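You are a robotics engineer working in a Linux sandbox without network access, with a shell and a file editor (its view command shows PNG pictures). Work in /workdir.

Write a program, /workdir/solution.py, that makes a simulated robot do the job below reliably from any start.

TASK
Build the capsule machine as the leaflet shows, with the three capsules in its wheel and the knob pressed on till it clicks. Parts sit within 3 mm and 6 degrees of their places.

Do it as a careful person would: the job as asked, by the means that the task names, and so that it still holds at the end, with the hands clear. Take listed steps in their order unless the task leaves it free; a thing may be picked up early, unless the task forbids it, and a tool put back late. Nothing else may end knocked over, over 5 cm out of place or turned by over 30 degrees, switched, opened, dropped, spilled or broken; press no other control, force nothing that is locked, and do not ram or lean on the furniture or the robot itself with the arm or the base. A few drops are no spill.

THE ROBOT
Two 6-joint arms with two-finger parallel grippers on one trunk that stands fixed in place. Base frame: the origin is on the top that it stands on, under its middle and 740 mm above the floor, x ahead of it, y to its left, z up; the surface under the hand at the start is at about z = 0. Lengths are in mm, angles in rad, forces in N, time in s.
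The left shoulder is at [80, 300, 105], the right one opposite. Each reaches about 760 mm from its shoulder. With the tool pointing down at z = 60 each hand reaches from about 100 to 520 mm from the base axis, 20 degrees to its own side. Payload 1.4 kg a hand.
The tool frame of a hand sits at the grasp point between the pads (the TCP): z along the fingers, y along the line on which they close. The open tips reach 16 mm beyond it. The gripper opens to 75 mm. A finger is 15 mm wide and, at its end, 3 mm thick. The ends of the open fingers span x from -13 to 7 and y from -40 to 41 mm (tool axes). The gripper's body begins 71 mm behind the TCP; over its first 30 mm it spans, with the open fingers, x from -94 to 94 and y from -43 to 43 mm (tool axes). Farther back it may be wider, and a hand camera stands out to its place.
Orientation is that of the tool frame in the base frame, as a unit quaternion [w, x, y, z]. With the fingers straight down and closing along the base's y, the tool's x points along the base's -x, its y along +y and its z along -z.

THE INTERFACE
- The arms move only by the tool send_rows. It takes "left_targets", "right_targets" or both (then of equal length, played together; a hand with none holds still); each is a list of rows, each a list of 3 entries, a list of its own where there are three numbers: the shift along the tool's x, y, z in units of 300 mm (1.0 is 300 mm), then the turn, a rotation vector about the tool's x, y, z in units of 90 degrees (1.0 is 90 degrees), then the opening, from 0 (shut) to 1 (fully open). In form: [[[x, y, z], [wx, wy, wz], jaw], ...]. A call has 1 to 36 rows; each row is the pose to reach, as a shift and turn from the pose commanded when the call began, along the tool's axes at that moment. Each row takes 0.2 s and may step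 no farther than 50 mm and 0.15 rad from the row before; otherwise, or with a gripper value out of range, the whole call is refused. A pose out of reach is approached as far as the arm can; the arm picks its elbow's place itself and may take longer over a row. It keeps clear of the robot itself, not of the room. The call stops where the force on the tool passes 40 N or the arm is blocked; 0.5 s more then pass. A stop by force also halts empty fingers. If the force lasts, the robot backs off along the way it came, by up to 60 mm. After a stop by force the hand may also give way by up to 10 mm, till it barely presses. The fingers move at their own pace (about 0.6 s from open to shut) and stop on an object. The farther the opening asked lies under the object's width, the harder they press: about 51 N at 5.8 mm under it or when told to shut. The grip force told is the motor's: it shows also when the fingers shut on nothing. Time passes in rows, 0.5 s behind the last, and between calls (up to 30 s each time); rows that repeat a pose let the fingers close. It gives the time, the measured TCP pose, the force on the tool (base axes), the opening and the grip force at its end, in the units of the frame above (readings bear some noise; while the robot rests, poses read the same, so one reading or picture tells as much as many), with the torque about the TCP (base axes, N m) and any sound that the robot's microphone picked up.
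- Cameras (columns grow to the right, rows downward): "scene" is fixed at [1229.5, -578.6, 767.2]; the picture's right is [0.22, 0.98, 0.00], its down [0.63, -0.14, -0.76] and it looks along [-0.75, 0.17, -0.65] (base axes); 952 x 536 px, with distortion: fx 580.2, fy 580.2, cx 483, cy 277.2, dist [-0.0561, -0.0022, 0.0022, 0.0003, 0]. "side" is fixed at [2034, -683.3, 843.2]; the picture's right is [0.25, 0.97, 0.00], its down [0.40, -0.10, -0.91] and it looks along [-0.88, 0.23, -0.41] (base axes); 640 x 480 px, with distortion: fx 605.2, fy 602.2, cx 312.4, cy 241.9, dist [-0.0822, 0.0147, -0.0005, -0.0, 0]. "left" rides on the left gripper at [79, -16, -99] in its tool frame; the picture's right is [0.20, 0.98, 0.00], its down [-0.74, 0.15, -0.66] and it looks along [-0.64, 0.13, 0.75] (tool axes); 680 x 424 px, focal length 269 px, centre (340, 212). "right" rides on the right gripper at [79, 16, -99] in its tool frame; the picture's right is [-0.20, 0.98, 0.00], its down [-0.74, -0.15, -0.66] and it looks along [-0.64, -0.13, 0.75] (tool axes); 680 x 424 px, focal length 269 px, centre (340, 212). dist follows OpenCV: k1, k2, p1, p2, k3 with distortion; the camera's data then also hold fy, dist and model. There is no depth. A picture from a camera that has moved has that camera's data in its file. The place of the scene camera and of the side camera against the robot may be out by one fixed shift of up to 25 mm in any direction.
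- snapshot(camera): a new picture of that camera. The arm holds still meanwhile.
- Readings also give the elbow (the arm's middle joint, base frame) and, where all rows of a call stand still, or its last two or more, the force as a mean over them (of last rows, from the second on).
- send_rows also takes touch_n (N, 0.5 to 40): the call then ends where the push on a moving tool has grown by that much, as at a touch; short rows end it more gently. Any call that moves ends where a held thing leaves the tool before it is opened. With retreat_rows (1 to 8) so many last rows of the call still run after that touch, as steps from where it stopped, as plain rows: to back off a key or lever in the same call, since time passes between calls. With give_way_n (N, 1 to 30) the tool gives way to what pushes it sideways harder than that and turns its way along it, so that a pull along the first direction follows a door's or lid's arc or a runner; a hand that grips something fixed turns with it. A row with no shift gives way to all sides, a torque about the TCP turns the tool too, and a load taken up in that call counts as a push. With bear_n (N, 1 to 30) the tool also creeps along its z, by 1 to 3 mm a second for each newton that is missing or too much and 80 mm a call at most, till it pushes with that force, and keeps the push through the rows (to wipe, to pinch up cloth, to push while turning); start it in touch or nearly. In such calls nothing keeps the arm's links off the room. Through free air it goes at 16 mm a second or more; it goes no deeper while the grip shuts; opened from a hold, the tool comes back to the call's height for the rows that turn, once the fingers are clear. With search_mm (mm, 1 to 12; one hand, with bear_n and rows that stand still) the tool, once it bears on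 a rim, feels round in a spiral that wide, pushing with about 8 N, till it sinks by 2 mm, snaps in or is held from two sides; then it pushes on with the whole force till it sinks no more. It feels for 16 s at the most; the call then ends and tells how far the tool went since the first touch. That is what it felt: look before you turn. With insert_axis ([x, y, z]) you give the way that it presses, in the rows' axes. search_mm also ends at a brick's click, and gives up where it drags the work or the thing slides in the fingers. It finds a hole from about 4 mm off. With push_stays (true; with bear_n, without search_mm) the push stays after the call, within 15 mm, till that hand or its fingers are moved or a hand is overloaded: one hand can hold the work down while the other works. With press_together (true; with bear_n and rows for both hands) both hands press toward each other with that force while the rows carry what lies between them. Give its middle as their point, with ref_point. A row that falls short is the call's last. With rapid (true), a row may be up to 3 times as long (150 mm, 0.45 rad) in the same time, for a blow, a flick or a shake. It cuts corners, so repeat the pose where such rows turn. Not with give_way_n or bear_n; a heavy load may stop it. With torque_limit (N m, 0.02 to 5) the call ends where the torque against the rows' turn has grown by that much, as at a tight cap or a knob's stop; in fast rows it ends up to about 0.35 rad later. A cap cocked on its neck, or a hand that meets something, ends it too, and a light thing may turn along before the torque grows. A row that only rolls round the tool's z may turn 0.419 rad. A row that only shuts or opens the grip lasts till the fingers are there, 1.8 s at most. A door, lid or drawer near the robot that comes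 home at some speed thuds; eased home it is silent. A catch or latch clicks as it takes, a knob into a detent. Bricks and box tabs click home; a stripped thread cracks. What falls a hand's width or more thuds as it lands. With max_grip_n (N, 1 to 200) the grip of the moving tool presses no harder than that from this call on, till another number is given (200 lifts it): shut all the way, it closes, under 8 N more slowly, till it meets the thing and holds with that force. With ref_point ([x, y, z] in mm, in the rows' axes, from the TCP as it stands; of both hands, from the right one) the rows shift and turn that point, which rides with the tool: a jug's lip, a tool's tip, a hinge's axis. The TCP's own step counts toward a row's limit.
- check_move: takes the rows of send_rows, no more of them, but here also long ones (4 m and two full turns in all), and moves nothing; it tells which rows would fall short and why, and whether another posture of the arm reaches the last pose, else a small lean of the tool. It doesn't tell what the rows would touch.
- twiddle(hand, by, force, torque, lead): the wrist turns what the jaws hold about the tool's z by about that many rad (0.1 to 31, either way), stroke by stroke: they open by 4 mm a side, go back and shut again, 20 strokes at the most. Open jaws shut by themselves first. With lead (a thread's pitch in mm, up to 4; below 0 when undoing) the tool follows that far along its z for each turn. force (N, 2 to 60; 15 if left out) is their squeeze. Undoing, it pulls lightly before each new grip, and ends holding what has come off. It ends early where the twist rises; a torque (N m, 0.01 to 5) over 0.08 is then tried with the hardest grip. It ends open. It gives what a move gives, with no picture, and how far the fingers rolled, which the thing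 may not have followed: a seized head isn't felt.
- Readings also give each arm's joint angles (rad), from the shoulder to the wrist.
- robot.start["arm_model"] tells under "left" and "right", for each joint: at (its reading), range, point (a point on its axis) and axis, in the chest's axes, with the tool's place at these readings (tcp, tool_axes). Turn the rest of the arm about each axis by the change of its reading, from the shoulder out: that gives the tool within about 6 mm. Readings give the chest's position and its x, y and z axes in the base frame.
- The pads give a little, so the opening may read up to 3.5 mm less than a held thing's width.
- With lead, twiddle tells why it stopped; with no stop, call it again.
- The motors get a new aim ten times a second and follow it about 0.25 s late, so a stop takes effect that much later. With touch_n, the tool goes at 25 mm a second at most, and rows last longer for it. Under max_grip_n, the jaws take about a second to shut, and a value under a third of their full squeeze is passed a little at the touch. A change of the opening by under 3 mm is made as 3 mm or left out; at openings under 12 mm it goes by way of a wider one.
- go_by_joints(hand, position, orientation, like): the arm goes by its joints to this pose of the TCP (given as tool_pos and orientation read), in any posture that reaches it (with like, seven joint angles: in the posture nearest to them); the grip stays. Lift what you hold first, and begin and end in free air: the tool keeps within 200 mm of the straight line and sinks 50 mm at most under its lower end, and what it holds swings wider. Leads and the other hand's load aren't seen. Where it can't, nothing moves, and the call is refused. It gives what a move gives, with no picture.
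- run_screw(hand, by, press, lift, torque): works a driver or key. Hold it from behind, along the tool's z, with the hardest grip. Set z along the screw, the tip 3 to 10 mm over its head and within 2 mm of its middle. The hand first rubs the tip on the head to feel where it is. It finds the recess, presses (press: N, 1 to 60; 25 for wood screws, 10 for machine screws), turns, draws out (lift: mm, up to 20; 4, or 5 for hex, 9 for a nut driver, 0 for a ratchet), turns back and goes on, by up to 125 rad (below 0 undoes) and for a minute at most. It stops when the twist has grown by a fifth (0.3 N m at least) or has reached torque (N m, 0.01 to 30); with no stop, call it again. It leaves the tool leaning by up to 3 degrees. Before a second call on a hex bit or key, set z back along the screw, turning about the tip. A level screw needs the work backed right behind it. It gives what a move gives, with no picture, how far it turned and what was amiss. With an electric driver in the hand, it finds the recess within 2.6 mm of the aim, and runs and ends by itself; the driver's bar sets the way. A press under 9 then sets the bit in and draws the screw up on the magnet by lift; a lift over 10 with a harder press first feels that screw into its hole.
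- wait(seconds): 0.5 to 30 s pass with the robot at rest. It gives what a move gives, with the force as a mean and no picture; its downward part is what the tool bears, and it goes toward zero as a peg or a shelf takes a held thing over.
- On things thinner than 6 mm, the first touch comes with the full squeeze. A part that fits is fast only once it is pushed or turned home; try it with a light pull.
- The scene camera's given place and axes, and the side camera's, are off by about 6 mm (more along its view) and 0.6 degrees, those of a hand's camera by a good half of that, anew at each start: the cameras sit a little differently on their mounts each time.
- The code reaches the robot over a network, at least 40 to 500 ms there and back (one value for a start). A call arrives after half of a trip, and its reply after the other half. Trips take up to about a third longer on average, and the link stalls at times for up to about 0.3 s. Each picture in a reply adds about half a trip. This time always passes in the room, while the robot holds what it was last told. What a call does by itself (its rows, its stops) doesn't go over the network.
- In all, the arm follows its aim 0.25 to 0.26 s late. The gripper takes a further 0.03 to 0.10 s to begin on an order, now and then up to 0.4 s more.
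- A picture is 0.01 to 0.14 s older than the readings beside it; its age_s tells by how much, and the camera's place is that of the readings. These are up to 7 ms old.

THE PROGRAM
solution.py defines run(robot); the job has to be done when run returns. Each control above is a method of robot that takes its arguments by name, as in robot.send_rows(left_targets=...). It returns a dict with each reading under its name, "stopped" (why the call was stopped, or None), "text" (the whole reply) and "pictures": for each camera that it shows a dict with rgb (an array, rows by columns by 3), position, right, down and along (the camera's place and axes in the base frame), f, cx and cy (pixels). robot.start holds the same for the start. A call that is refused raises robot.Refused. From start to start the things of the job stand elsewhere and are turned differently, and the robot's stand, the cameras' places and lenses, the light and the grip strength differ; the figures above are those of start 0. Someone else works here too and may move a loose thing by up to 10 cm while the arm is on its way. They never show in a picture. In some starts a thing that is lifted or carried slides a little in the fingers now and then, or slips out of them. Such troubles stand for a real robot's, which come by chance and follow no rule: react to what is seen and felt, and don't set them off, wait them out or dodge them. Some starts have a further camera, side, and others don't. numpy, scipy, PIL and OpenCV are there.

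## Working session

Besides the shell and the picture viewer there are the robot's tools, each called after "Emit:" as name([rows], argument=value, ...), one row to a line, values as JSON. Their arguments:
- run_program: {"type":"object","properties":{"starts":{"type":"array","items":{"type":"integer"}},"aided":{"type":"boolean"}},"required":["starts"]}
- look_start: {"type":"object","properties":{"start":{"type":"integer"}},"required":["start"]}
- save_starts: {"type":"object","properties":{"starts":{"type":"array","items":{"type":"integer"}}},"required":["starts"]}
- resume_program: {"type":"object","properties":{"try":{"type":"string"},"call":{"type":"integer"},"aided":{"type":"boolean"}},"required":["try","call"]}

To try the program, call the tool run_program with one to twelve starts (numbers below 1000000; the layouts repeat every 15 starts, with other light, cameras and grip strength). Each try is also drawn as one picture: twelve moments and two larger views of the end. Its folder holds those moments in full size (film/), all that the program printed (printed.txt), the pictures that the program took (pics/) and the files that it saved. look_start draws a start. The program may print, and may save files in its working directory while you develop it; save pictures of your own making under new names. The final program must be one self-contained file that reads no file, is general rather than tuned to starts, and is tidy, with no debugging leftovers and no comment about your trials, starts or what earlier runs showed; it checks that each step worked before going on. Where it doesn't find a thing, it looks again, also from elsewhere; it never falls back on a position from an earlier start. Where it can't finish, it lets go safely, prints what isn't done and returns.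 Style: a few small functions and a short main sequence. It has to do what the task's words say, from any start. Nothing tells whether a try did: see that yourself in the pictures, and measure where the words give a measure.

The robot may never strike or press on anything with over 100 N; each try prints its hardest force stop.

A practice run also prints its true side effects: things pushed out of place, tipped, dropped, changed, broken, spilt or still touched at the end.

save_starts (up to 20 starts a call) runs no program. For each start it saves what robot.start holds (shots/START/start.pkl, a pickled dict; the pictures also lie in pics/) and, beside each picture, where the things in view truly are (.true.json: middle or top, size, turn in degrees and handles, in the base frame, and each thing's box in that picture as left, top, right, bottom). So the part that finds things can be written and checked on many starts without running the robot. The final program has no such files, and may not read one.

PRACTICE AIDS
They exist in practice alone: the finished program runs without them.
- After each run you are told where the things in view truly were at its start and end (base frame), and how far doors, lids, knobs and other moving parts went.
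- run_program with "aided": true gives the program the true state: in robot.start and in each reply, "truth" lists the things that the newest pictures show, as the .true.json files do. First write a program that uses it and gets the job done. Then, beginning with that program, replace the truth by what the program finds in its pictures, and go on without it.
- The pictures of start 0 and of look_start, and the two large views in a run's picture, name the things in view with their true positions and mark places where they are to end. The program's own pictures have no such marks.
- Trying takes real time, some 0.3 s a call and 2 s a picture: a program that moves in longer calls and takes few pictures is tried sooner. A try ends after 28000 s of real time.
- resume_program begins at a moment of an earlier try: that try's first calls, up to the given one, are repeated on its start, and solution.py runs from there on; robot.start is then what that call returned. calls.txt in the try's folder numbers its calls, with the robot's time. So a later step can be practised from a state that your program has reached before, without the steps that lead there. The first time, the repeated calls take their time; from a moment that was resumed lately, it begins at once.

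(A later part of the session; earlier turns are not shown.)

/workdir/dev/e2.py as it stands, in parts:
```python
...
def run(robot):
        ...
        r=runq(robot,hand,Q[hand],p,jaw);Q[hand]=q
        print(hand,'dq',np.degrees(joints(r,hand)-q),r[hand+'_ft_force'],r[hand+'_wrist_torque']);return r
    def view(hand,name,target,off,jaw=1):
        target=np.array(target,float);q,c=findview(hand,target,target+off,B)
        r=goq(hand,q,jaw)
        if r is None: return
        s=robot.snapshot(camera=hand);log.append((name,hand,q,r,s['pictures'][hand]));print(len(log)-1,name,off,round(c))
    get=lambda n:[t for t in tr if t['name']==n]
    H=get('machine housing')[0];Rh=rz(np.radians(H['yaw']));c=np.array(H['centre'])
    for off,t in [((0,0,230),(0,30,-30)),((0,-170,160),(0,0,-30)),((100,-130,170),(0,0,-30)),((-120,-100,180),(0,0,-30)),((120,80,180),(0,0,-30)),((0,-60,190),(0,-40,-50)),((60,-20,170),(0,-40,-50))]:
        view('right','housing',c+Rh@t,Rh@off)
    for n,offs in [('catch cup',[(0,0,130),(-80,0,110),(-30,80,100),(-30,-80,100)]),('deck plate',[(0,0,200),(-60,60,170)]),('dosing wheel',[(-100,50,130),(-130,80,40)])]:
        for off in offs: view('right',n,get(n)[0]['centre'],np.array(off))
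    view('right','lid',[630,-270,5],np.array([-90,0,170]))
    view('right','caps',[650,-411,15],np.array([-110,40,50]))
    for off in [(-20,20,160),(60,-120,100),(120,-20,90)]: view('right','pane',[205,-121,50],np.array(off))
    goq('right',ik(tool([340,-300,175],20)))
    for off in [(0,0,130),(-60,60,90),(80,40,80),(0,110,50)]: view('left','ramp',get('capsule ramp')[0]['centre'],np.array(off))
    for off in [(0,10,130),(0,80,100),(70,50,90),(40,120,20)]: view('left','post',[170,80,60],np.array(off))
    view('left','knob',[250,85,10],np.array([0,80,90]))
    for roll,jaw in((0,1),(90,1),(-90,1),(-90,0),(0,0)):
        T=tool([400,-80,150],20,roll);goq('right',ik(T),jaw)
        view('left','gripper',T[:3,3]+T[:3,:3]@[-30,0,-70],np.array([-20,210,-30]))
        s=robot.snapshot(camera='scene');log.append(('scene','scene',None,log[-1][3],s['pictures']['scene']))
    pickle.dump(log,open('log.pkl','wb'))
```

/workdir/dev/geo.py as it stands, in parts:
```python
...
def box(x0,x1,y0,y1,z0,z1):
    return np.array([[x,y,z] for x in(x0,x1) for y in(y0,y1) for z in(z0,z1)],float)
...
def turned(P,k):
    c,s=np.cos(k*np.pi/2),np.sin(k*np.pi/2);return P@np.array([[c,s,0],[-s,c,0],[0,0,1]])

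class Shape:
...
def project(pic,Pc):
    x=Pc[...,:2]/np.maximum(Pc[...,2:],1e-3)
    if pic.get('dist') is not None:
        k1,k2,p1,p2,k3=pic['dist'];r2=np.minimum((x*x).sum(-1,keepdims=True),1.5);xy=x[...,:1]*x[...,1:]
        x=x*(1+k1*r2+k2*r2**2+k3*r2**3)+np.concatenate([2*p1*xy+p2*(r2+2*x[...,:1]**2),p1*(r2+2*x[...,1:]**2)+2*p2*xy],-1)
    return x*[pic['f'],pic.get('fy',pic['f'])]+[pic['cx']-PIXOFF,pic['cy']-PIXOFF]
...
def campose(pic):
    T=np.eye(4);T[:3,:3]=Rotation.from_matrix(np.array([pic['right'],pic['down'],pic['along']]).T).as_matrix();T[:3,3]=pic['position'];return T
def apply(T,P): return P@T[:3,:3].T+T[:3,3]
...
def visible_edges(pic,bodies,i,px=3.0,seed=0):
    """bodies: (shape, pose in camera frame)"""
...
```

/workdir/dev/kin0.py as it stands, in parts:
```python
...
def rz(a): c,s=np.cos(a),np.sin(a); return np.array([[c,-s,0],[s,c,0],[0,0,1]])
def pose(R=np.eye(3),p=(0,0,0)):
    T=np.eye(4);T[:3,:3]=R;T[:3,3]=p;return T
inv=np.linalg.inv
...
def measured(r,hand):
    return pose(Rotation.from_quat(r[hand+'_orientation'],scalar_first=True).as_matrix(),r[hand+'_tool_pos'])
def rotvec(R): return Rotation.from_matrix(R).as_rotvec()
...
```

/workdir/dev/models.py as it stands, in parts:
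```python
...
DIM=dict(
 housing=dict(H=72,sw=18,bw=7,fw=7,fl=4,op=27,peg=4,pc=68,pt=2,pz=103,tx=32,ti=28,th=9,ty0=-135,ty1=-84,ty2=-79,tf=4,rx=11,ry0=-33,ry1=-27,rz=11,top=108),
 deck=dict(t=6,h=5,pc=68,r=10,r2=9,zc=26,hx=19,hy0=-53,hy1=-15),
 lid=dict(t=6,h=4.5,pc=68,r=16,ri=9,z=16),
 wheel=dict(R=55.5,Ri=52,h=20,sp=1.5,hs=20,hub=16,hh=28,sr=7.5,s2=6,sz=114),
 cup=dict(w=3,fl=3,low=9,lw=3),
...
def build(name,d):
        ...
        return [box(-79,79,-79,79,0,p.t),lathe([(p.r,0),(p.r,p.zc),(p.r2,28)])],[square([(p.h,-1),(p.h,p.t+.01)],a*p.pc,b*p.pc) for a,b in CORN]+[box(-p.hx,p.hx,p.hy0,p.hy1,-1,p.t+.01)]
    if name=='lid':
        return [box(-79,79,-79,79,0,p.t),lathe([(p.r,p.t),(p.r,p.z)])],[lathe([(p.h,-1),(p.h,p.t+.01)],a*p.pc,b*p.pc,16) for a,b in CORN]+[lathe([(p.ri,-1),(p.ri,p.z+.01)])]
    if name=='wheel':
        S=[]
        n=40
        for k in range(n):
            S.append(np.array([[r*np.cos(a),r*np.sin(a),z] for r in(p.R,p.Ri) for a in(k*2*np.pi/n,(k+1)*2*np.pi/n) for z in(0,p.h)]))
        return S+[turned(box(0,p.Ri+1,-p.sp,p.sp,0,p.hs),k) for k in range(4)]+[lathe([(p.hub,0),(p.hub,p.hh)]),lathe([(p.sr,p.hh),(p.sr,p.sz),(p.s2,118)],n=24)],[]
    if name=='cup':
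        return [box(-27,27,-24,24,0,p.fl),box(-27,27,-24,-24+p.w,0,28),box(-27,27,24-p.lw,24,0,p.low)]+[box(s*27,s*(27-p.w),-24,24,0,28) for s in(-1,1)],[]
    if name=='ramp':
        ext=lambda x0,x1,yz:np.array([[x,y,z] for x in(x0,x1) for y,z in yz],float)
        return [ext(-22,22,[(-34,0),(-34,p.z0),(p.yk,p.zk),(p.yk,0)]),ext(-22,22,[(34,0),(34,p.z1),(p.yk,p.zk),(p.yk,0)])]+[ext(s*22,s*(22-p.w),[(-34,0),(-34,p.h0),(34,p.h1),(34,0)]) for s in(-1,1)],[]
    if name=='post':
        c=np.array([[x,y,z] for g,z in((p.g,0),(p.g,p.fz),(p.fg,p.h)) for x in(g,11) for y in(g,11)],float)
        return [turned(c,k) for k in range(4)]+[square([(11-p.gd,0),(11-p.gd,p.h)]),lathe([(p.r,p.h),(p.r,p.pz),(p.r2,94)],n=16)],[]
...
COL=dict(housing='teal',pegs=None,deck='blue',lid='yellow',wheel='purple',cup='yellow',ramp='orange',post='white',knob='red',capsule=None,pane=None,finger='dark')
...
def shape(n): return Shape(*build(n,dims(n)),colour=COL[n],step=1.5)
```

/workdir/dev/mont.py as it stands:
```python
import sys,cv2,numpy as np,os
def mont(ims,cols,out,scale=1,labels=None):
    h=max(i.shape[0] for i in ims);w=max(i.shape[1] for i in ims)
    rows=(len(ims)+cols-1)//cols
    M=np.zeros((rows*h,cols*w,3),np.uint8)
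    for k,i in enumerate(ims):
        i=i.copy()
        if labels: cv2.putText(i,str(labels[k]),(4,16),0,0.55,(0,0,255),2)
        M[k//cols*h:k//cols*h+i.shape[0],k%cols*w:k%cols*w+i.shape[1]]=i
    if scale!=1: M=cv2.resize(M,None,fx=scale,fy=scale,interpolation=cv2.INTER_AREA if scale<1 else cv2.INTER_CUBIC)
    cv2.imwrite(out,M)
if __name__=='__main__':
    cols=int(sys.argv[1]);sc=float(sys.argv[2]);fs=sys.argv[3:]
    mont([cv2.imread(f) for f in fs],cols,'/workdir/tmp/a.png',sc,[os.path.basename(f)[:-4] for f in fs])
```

View /workdir/tmp/a.png

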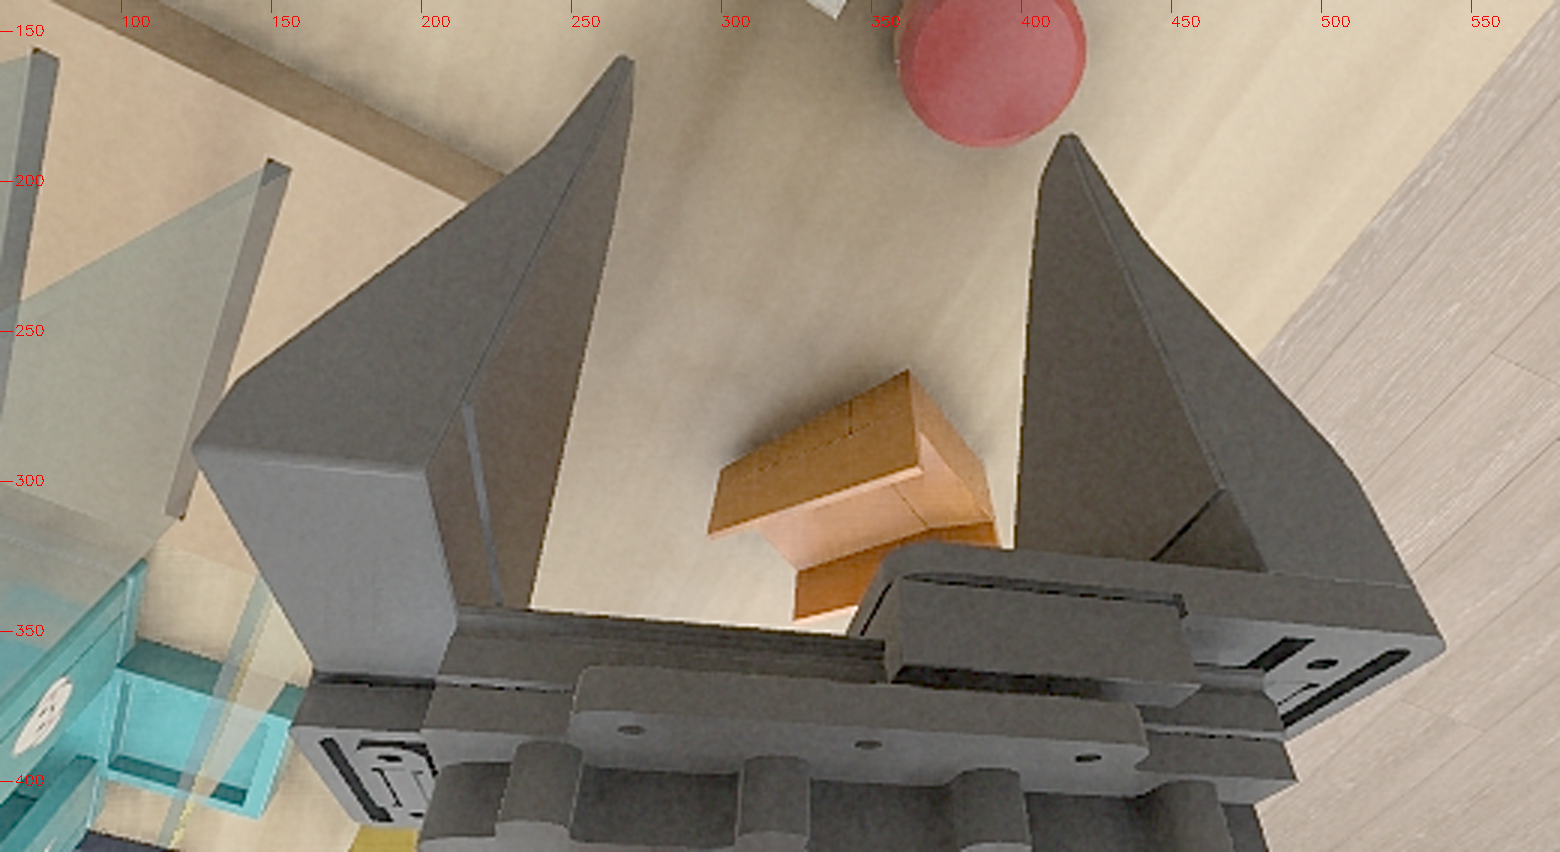

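```bash
cd /workdir/dev; python3 - <<'EOF'
import pickle,cv2,numpy as np
import json
out=np.zeros((900,1500,3),np.uint8)
for s in [0,1,2,4,5,6,7,8,9,10,11,12,13,14]:
    d=pickle.load(open(f'../shots/{s}/start.pkl','rb'))
    for j,c in enumerate(['scene','right']):
        im=cv2.GaussianBlur(d['pictures'][c]['rgb'],(0,0),1).astype(float)
        if c=='scene':
            px=np.vstack([im[t['box'][1]:t['box'][3],t['box'][0]:t['box'][2]].reshape(-1,3) for t in json.load(open(f'../shots/{s}/pics/000_scene.true.json'))['things'] if 'box' in t])
        else: px=im[:300:2,::2].reshape(-1,3)
        l=np.log(px+8);x=(l[:,0]-l[:,1])*220+330+750*j;y=(l[:,2]-l[:,1])*220+520
        m=(x>0)&(x<1499)&(y>0)&(y<899)
        out[y[m].astype(int),x[m].astype(int)]=px[m][:,::-1]
for j in(0,1):
  for v in np.arange(-1.5,1.6,.5):
    cv2.line(out,(int(v*220+330+750*j),0),(int(v*220+330+750*j),899),(60,60,60) if v else (130,130,130));cv2.line(out,(0,int(v*220+520)),(1499,int(v*220+520)),(60,60,60) if v else (130,130,130))
cv2.imwrite('../tmp/a.png',out[100:720])
EOF
```

```text
(no output)
```

View /workdir/tmp/a.png

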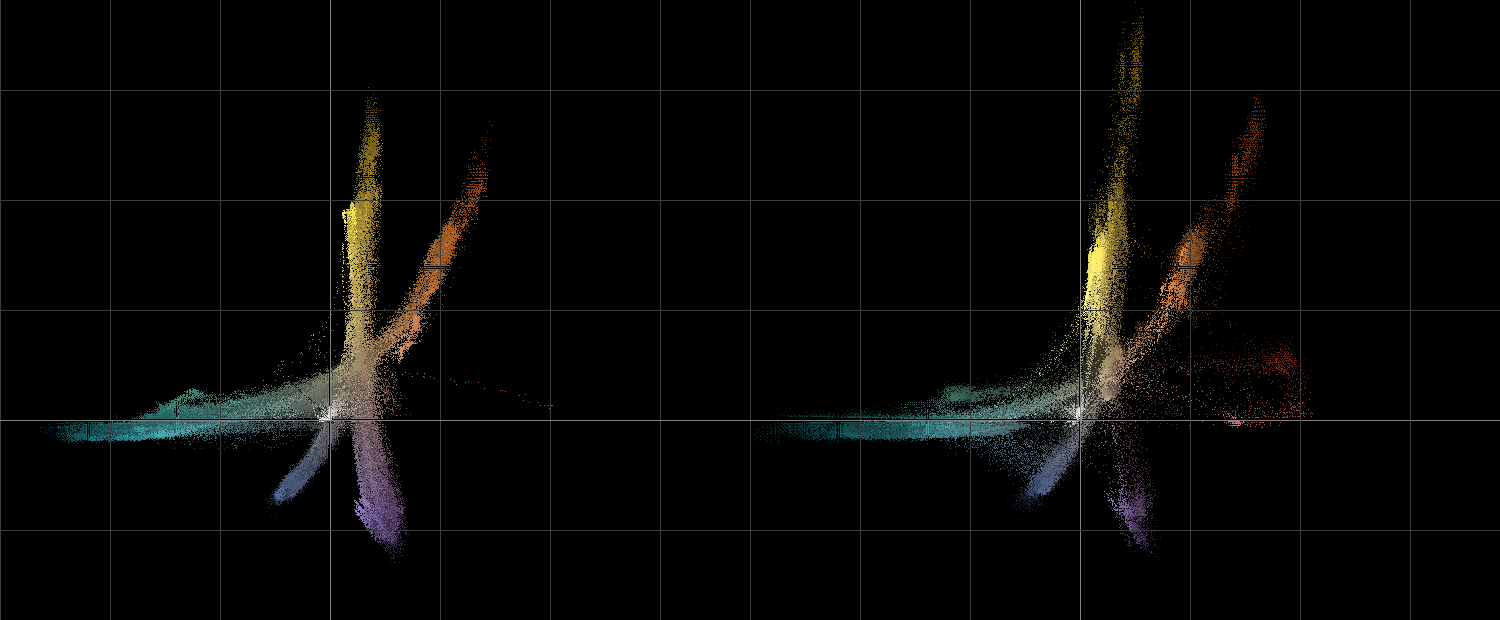

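```bash
cd /workdir/dev; cat > meas.py <<'EOF'
from geo import *
HUES=dict(teal=(180,24,.22),blue=(122,25,.15),purple=(72,24,.2),yellow=(-84,12,.55),orange=(-52,13,.46),red=(-12,22,.42))
def prepare(pic):
    rgb=pic['rgb'].astype(np.float32);l=np.log(cv2.GaussianBlur(rgb,(0,0),.8)+8)
    a,b=l[...,0]-l[...,1],l[...,2]-l[...,1];hue=np.degrees(np.arctan2(b,a));sat=np.hypot(a,b)
    step=lambda v:np.clip(v+.5,0,1)
    M={c:step((w-np.abs((hue-h+180)%360-180))/8)*step((sat-s)/(.3*s)) for c,(h,w,s) in HUES.items()}
    v=np.exp(l.mean(2))-8
    M['white']=step((.17-sat)/.08)*step((v-85)/30)
    M['dark']=step((.2-sat)/.1)*step((85-v)/20)
    pic['maps']=M
    sm=cv2.GaussianBlur(rgb,(0,0),.6)
    pic['feat']=np.dstack([sm.mean(2),(sm[...,0]-sm[...,1])*1.2,(sm[...,2]-sm[...,1])*1.2])
def sample(img,u):
    sh=u.shape[:-1];u=u.reshape(-1,2).astype(np.float32);n=len(u)
    u=np.vstack([u,np.zeros((-n%500,2),np.float32)]).reshape(-1,500,2)
    o=cv2.remap(img,u,None,cv2.INTER_LINEAR,borderMode=cv2.BORDER_REPLICATE)
    return o.reshape(-1,*img.shape[2:])[:n].reshape(*sh,*img.shape[2:])
def find_edges(pic,u,nrm,cols,reach):
    """cols: per sample pair of colour names (None unknown)"""
    R=int(np.ceil(reach*2))+5;t=np.arange(-R,R+1)*.5
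    tn=np.c_[-nrm[:,1],nrm[:,0]];U=u[:,None]+nrm[:,None]*t[None,:,None]
    F=sum(sample(pic['feat'],U+k*tn[:,None]) for k in(-1.2,0,1.2))/3
    g=np.zeros(U.shape[:2]);g[:,1:-1]=np.linalg.norm(F[:,2:]-F[:,:-2],axis=2)
    w=np.ones_like(g)
    for c in set(cols.ravel())-{None}:
        k=np.nonzero((cols==c).any(1))[0];m=sample(pic['maps'][c],U[k])
        for side,sh in((0,3),(1,-3)):
            ms=np.roll(m,sh,1);w[k]*=.1+np.where((cols[k,side]==c)[:,None],ms,1-.8*ms)
    peak=(g>=np.roll(g,1,1))&(g>np.roll(g,-1,1))&(np.abs(t)<=reach)
    s=peak*np.sqrt(g)*w*np.exp(-.5*(t/(.6*reach))**2)
    j=np.clip(s.argmax(1),1,len(t)-2);r=np.arange(len(u))
    a,b,c=g[r,j-1],g[r,j],g[r,j+1]
    d=t[j]+.25*(a-c)/np.minimum(a-2*b+c,-1e-6)
    q=(s[r,j]>0)*np.clip((b-2.5)/8,0,1)*np.minimum(w[r,j],1)
    return np.where(q>0,d,0),q
def twist(v):
    T=np.eye(4);T[:3,:3]=Rotation.from_rotvec(v[3:]).as_matrix();T[:3,3]=v[:3];return T
def overlay(pic,bodies,sc=3,only=None):
    im=cv2.resize((255*(pic['rgb'][...,::-1]/255.)**.8).astype(np.uint8),None,fx=sc,fy=sc,interpolation=cv2.INTER_CUBIC)
    for i,(S,T) in enumerate(bodies):
        if only is not None and i not in only: continue
        k,*_=visible_edges(pic,bodies,i,px=6/sc)
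        for x,y in (project(pic,apply(T,S.P[k]))+.5)*sc-.5: cv2.circle(im,(int(round(x)),int(round(y))),1 if sc>2 else 0,(255,0,255) if S.colour not in('purple','red') else (0,255,0),-1)
    return im
EOF
cat > ba0.py <<'EOF'
import pickle,json,sys,copy
exec(open('kin0.py').read())
from meas import *
import models
from models import *
from mont import mont
NAME={'machine housing':'housing','capsule ramp':'ramp','catch cup':'cup','deck plate':'deck','dosing wheel':'wheel','prize capsule':'capsule','grooved post':'post','window pane':'pane'}
def truthparts(tr):
    P=[]
    for t in tr:
        n=NAME[t['name']];T=pose(rz(np.radians(t['yaw'])),[*t['centre'][:2],t['foot_top_z'][0]])
        if n=='housing': T=T@pose(p=(0,30,0))
        P.append([n,T])
    return P
def mirror(S): return S
def fingers(SH,opening): return [(SH['finger'],pose(p=(0,opening/2,0))),(SH['finger2'],pose(p=(0,-opening/2,0)))]
def shapes():
    SH={n:shape(n) for n in COL};S,_=build('finger',DIM['finger']);SH['finger2']=Shape([s*[1,-1,1] for s in S],colour='dark')
    SH['body']=Shape([box(-94,14,-58,58,-100,-67)],colour='dark');return SH
def bodies_of(SH,parts,v):
    Ci=inv(v['C']);B=[(SH[n],Ci@T) for n,T in parts]+[(SH['pegs'],Ci@parts[0][1])]
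    if 'X' in v: B+=[(S,inv(v['X'])@T) for S,T in fingers(SH,v['open'])+[(SH['body'],np.eye(4))]]
    return B
def coarse(pic,B,idx,rs=.09,ts=6):
    P=[];Nn=[];cs=[]
    for i in idx:
        c=B[i][0].colour
        if c is None: continue
        k,nrm,who,_=visible_edges(pic,B,i,px=5)
        m=(who[:,0]==i)!=(who[:,1]==i);P.append(apply(B[i][1],B[i][0].P[k[m]]));Nn.append(nrm[m]*np.where(who[m,0]==i,1,-1)[:,None]);cs+=[c]*m.sum()
    P=np.vstack(P);Nn=np.vstack(Nn);cs=np.array(cs);rng=np.random.default_rng(0)
    H=rng.normal(size=(1500,6))*([ts]*3+[rs*.6]*3)
    for it,bl in enumerate([6,4,3,2,1.5]):
        R=Rotation.from_rotvec(H[:,3:]).as_matrix();U=project(pic,P@R.transpose(0,2,1)+H[:,None,:3]);s=0
        for c in set(cs):
            m=cv2.GaussianBlur(pic['maps'][c],(0,0),bl);k=cs==c
            s=s+(sample(m,U[:,k]-Nn[k]*bl*1.3)-sample(m,U[:,k]+Nn[k]*bl*1.3)).sum(1)
        H=H[np.argsort(-s)[:20]];best=H[0]
        H=np.vstack([H,np.repeat(H,25,0)+rng.normal(size=(500,6))*([ts]*3+[.02]*3)*.7**it])
    return twist(best),s.max()/len(P)
EOF
cat > ba1.py <<'EOF'
exec(open('ba0.py').read())
L=pickle.load(open('../runs/004_start9/log.pkl','rb'))
parts=truthparts(L[0][3]['truth'] or pickle.load(open('../runs/003_start9/log.pkl','rb'))[0][3]['truth']) if 0 else truthparts(json.load(open('../shots/9/pics/000_scene.true.json'))['things'])
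SH=shapes()
d=pickle.load(open('../shots/9/start.pkl','rb'));pic=d['pictures']['scene'];prepare(pic)
def onz(pic,C,u,z):
    x=cv2.undistortPoints(np.array([[u]],float),np.array([[pic['f'],0,pic['cx']],[0,pic['fy'],pic['cy']],[0,0,1]]),pic['dist'])[0,0];r=C[:3,:3]@[*x,1];return C[:3,3]+r*(z-C[2,3])/r[2]
v=dict(C=campose(pic));B=bodies_of(SH,parts,v);D,s=coarse(pic,B,range(len(parts)),.02,12);C=v['C']@inv(D);print(s,C[:3,3]-v['C'][:3,3])
a,b,c=onz(pic,C,(542,376),12),onz(pic,C,(606,375),6),onz(pic,C,(686,230),20);print(a,b,c)
parts+=[['lid',pose(rz(np.arctan2(*(b-a)[1::-1])+np.pi/4),[*a[:2],0])],['knob',pose(p=[*c[:2],0])]]
V=[]
for k,(name,hand,q,r,pic) in enumerate(L[:29]):
    prepare(pic);M=measured(r,hand);v=dict(pic=pic,hand=hand,r=r,k=k,C=campose(pic),X=inv(M)@campose(pic),open=75,q=q)
    B=bodies_of(SH,parts,v);D,s=coarse(pic,B,range(len(parts)));v['C']=v['C']@inv(D);V.append(v)
    print(k,name,round(s,2),v['C'][:3,3]-campose(pic)[:3,3],np.degrees(rotvec(D[:3,:3])))
pickle.dump((parts,V),open('../tmp/ba.pkl','wb'))
mont([overlay(v['pic'],bodies_of(SH,parts,v),1)[:300] for v in [V[k] for k in(0,1,5,6,7,11,13,21,25)]],3,'../tmp/a.png',.95)
EOF
time python3 ba1.py
```

```text
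0.51390487 [ 4.56 -2.57  8.68]
[ 585.99 -254.4    12.  ] [ 585.03 -141.69    6.  ] [223.62 100.64  20.  ]
0 housing 0.52 [-2.01  0.6  16.13] [-1.73 -1.45 -0.85]
1 housing 0.59 [3.   9.23 7.23] [-2.06  1.69 -1.34]
2 housing 0.57 [-3.79 11.12  3.44] [-1.6  -0.31 -1.85]
3 housing 0.44 [-1.74  0.19  7.25] [-0.76 -2.37 -1.71]
4 housing 0.51 [-9.65 10.87  2.15] [ 2.04  0.03 -1.26]
5 housing 0.58 [3.74 8.94 5.41] [-0.79 -1.12 -1.34]
6 housing 0.54 [-3.48  6.48  5.94] [ 0.14 -1.56 -2.21]
7 catch cup 0.46 [-9.12 -4.87 -6.74] [2.52 2.28 0.63]
8 catch cup 0.47 [-11.34  -2.62   7.34] [ 1.03 -2.47 -1.5 ]
9 catch cup 0.44 [-11.35   2.29   0.06] [ 0.71 -2.32 -3.03]
10 catch cup 0.54 [-5.37 -3.82  8.83] [0.02 0.79 0.1 ]
11 deck plate 0.45 [ 0.64 -2.88  7.42] [ 0.05 -1.9  -0.65]
12 deck plate 0.53 [-8.19 -0.86  5.41] [ 0.55 -1.67 -2.42]
13 dosing wheel 0.32 [ 1.47  0.59 -4.21] [1.36 1.51 1.27]
14 dosing wheel 0.4 [ -4.18 -11.64   3.04] [ 1.39 -1.55  0.16]
15 lid 0.57 [-1.47  6.26  4.69] [-1.35 -2.37 -0.39]
16 caps 0.43 [-10.05   6.69   8.77] [ 0.25 -0.68 -1.94]
17 pane 0.56 [-9.34  8.    0.62] [ 0.85 -1.82 -2.46]
18 pane 0.35 [-6.52 -1.03  3.16] [0.05 1.31 3.58]
19 pane 0.32 [-0.93 -1.91  0.08] [1.09 0.35 3.15]
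20 ramp 0.57 [-2.31 -0.45 -0.98] [3.03 1.7  1.35]
21 ramp 0.47 [-8.01 -2.5   3.37] [ 1.29 -3.49 -1.4 ]
22 ramp 0.36 [-0.45  6.04 11.13] [-3.91 -1.72  1.35]
23 ramp 0.44 [-7.4   5.83 -1.54] [-2.4  -1.46  1.57]
24 post 0.34 [-3.57 -5.01  7.35] [ 1.25 -3.58  0.17]
25 post 0.4 [-2.33 11.11 -1.27] [-1.93 -2.13  0.56]
26 post 0.36 [ 2.21 12.54  4.2 ] [-2.99 -0.98  3.2 ]
27 post 0.19 [-2.58 11.37  8.1 ] [-1.27  3.49  2.2 ]
28 knob 0.35 [-1.42  1.84 -8.69] [-0.66 -1.7   0.54]
real	0m13.367s
user	0m10.839s
sys	0m2.393s
```

View /workdir/tmp/a.png

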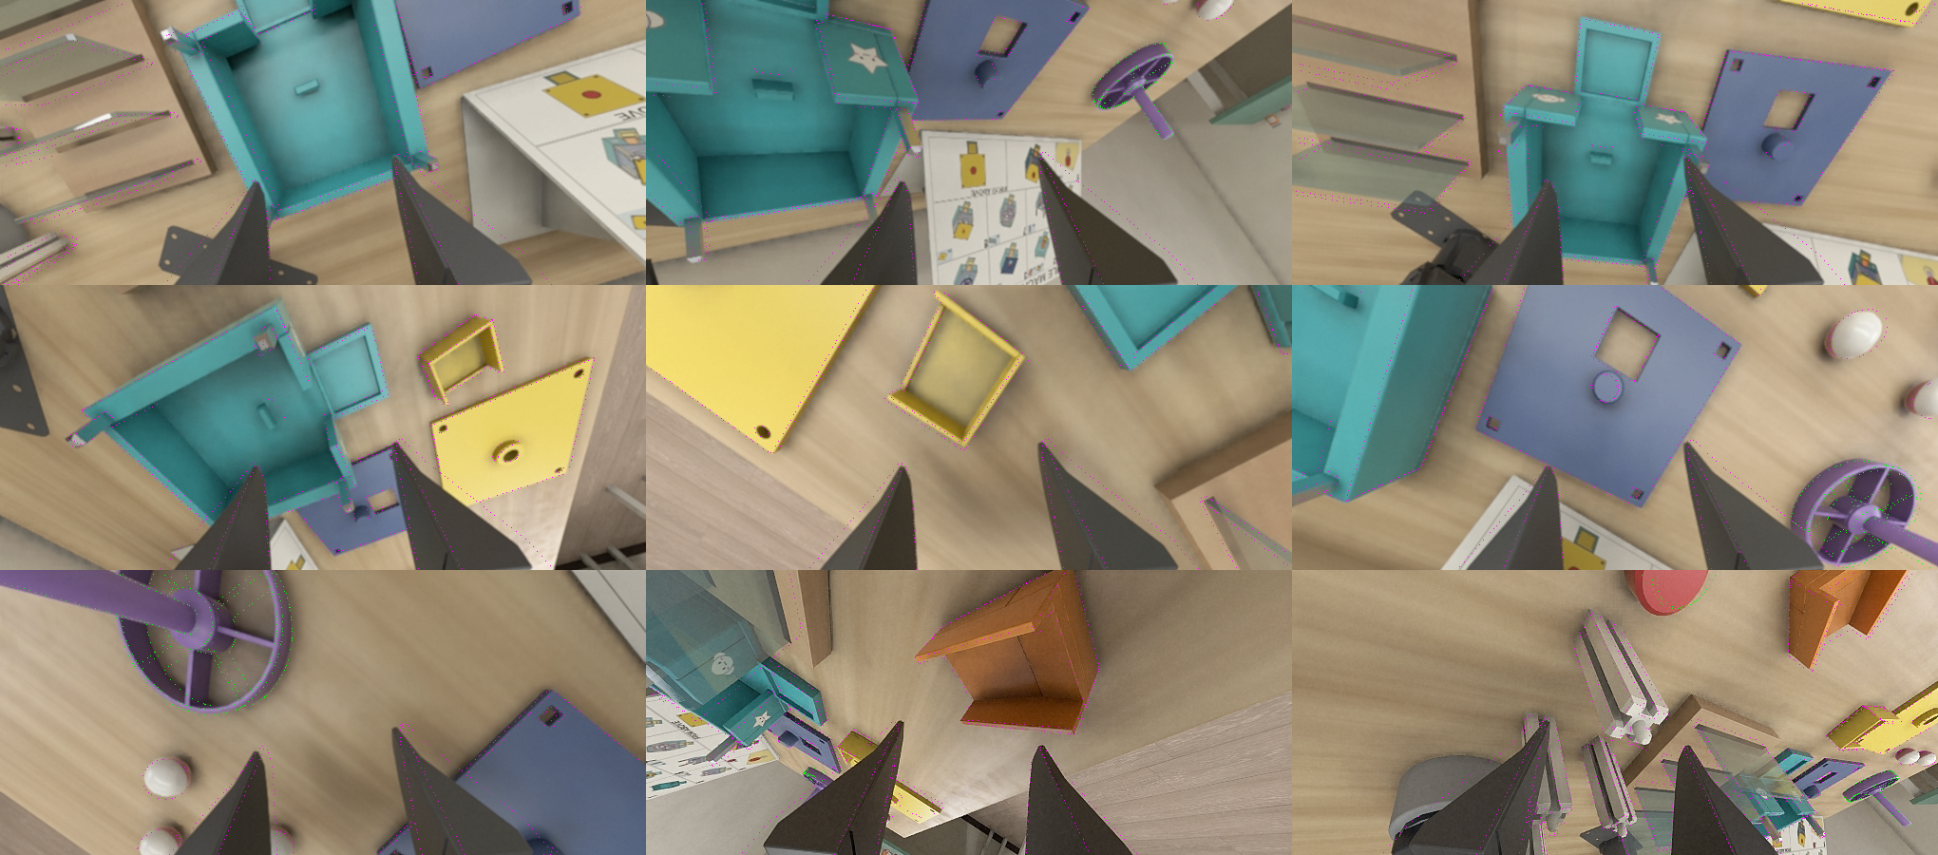

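```bash
cd /workdir/dev; python3 - <<'EOF'
s=open('models.py').read()
s=s.replace("turned(box(0,p.Ri+1,-p.sp,p.sp,0,p.hs),k)","turned(box(0,p.Ri+1,-p.sp,p.sp,0,p.hs),k+.5)")
open('models.py','w').write(s)
EOF
cat > ba2.py <<'EOF'
exec(open('ba0.py').read())
import scipy.sparse as sp
def bundle(parts,V,iters,free_dims=True,psig=None,X=None):
    P0=[T.copy() for n,T in parts];D0=copy.deepcopy(DIM)
    keys=[(g,k) for g in DIM for k in DIM[g] if k not in('top',)]
    hands=sorted({v.get('xk',v['hand']) for v in V if 'X' in v})
    nv,npart=len(V),len(parts);oP=6*nv;oD=oP+3*npart;oX=oD+len(keys);n=oX+6*len(hands)
    for it,reach in enumerate(iters):
        SH=shapes();A=np.zeros((n,n));b=np.zeros(n);dV={}
        for nm in COL:
            g='housing' if nm=='pegs' else nm;dV[nm]=[]
            for j,(gg,k) in enumerate(keys):
                if gg==g:
                    d=dict(DIM[g]);d[k]+=.01;s,c=build(nm,d);dV[nm].append((j,(np.vstack(s+c)-SH[nm].V)*100))
        dV['finger2']=[(j,d*[1,-1,1]) for j,d in dV['finger']]
        tot=[]
        for iv,v in enumerate(V):
            B=bodies_of(SH,parts,v);names=[p[0] for p in parts]+['pegs','finger','finger2'];pic=v['pic'];cols=np.array([S.colour for S,_ in B]+[None],object)
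            for i,(S,T) in enumerate(B[:len(names)]):
                nm=names[i];fin=nm.startswith('fin')
                if np.linalg.norm(T[:3,3])>420: continue
                k,nrm,who,_=visible_edges(pic,B,i)
                if fin:
                    m=(who[:,0]!=who[:,1])&(S.P[k,2]>-58);k,nrm,who=k[m],nrm[m],who[m]
                if len(k)<5: continue
                Pc=apply(T,S.P[k]);u=project(pic,Pc);d,q=find_edges(pic,u,nrm,cols[who],reach*(2 if fin else 1))
                G=np.stack([((project(pic,Pc+.01*e)-u)*nrm).sum(1)*100 for e in np.eye(3)],1)
                J=np.zeros((len(k),n));Gl=G@T[:3,:3]
                o=oX+6*hands.index(v.get('xk',v['hand'])) if fin else 6*iv
                J[:,o:o+3]=-G;J[:,o+3:o+6]=-np.cross(Pc,G)
                if not fin:
                    ip=0 if nm=='pegs' else i;J[:,oP+3*ip:oP+3*ip+2]=Gl[:,:2];J[:,oP+3*ip+2]=np.cross(S.P[k],Gl)[:,2]
                if free_dims and it>1:
                    for j,dv in dV[nm]: J[:,oD+j]=((dv[S.a[k]]*(1-S.t[k])+dv[S.b[k]]*S.t[k])*Gl).sum(1)
                w=q/(1+(d/(.25*reach*(2 if fin else 1)))**2)*(.3 if nm=='pane' else 1)
                A+=J.T@(J*w[:,None]);b+=J.T@(w*d);tot+=list(np.abs(d[q>.3]))
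            A[6*iv:6*iv+6,6*iv:6*iv+6]+=np.diag([1/25]*3+[1/.03**2]*3)
        for i,(nm,T) in enumerate(parts):
            e=inv(P0[i])@T;e=np.r_[e[:2,3],np.arctan2(e[1,0],e[0,0])];w=np.array([1/.15**2]*2+[1/.003**2])*(1e-4 if nm in('lid','knob') else 1)
            A[oP+3*i:oP+3*i+3,oP+3*i:oP+3*i+3]+=np.diag(w);b[oP+3*i:oP+3*i+3]-=w*e
        for j,(g,k) in enumerate(keys): A[oD+j,oD+j]+=.5;b[oD+j]-=.05*(DIM[g][k]-D0[g][k])
        A[oX:,oX:]+=np.diag(([1/9]*3+[1/.002**2]*3)*len(hands))
        x=np.linalg.solve(A,b)
        for iv,v in enumerate(V):
            v['C']=v['C']@twist(x[6*iv:6*iv+6])
            if 'X' in v: o=oX+6*hands.index(v.get('xk',v['hand']));v['X']=v['X']@twist(x[o:o+6])
        for i,p in enumerate(parts): e=x[oP+3*i:oP+3*i+3];p[1]=p[1]@pose(rz(e[2]),[e[0],e[1],0])
        for j,(g,k) in enumerate(keys): DIM[g][k]+=x[oD+j]
        print(it,reach,len(tot),np.median(tot).round(3),flush=True)
    sd=np.sqrt(np.diag(inv(A)))
    for g in DIM: print(g,' '.join('%s=%.1f%s'%(k,DIM[g][k],'?' if sd[oD+j]>.5 else '') for j,(gg,k) in enumerate(keys) if gg==g))
if __name__=='__main__':
    parts,V=pickle.load(open('../tmp/ba.pkl','rb'))
    for h in('left','right'):
        X=[v['X'] for v in V if v['hand']==h][0]
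        for v in V:
            if v['hand']==h: v['X']=X.copy()
    bundle(parts,V,[8,6,6,6,5,4,4,3,3,2.5,2.5,2])
    pickle.dump((parts,V,DIM),open('../tmp/ba2.pkl','wb'))
    SH=shapes()
    mont([overlay(V[k]['pic'],bodies_of(SH,parts,V[k]),3)[:640,x:x+960] for k,x in((1,0),(6,400),(21,700),(25,500))],2,'../tmp/a.png')
EOF
time python3 ba2.py
```

```text
0 8 28354 1.644
1 6 28212 0.942
2 6 28679 0.782
3 6 28814 0.544
4 5 28675 0.479
5 4 28301 0.433
6 4 28352 0.405
7 3 27618 0.375
8 3 27484 0.358
9 2.5 26797 0.342
10 2.5 26861 0.334
11 2 26041 0.316
housing H=69.0 sw=15.4 bw=7.9 fw=7.6 fl=7.9 op=26.4 peg=4.0 pc=68.3 pt=1.5 pz=102.4 tx=34.0 ti=27.9 th=10.3 ty0=-132.8? ty1=-81.3 ty2=-79.3 tf=4.3 rx=11.7? ry0=-31.9? ry1=-24.1 rz=15.2?
deck t=6.0 h=4.7 pc=68.2 r=11.7 r2=11.0 zc=25.5? hx=18.8 hy0=-52.4 hy1=-15.5
lid t=7.1 h=4.3 pc=68.0 r=15.8 ri=8.9 z=17.0
wheel R=55.3 Ri=52.0 h=21.0 sp=1.7 hs=21.4 hub=16.1 hh=24.7 sr=7.9 s2=5.7? sz=115.3
cup w=2.8 fl=0.4 low=8.9 lw=2.7
ramp w=2.8 z0=7.4 z1=23.3 zk=15.5 yk=-13.0? h0=25.4 h1=39.3
post g=2.4 gd=4.7 h=83.9 fz=81.3? fg=3.6 r=3.5 r2=1.9 pz=91.4
knob r=19.2 h=19.7 r2=19.2 z=18.8?
capsule r=15.9 z=14.4
pane t=1.3
finger x0=6.5? x1=-5.2? z0=14.5? t0=3.1 x2=9.8? z2=-12.4? t2=4.9 x3=14.1? z3=-58.2? t3=19.7? x4=7.3? z4=-64.9? b2=-24.4? b3=-52.1? bz=-56.0?
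real	0m32.456s
user	0m55.823s
sys	0m1.898s
```

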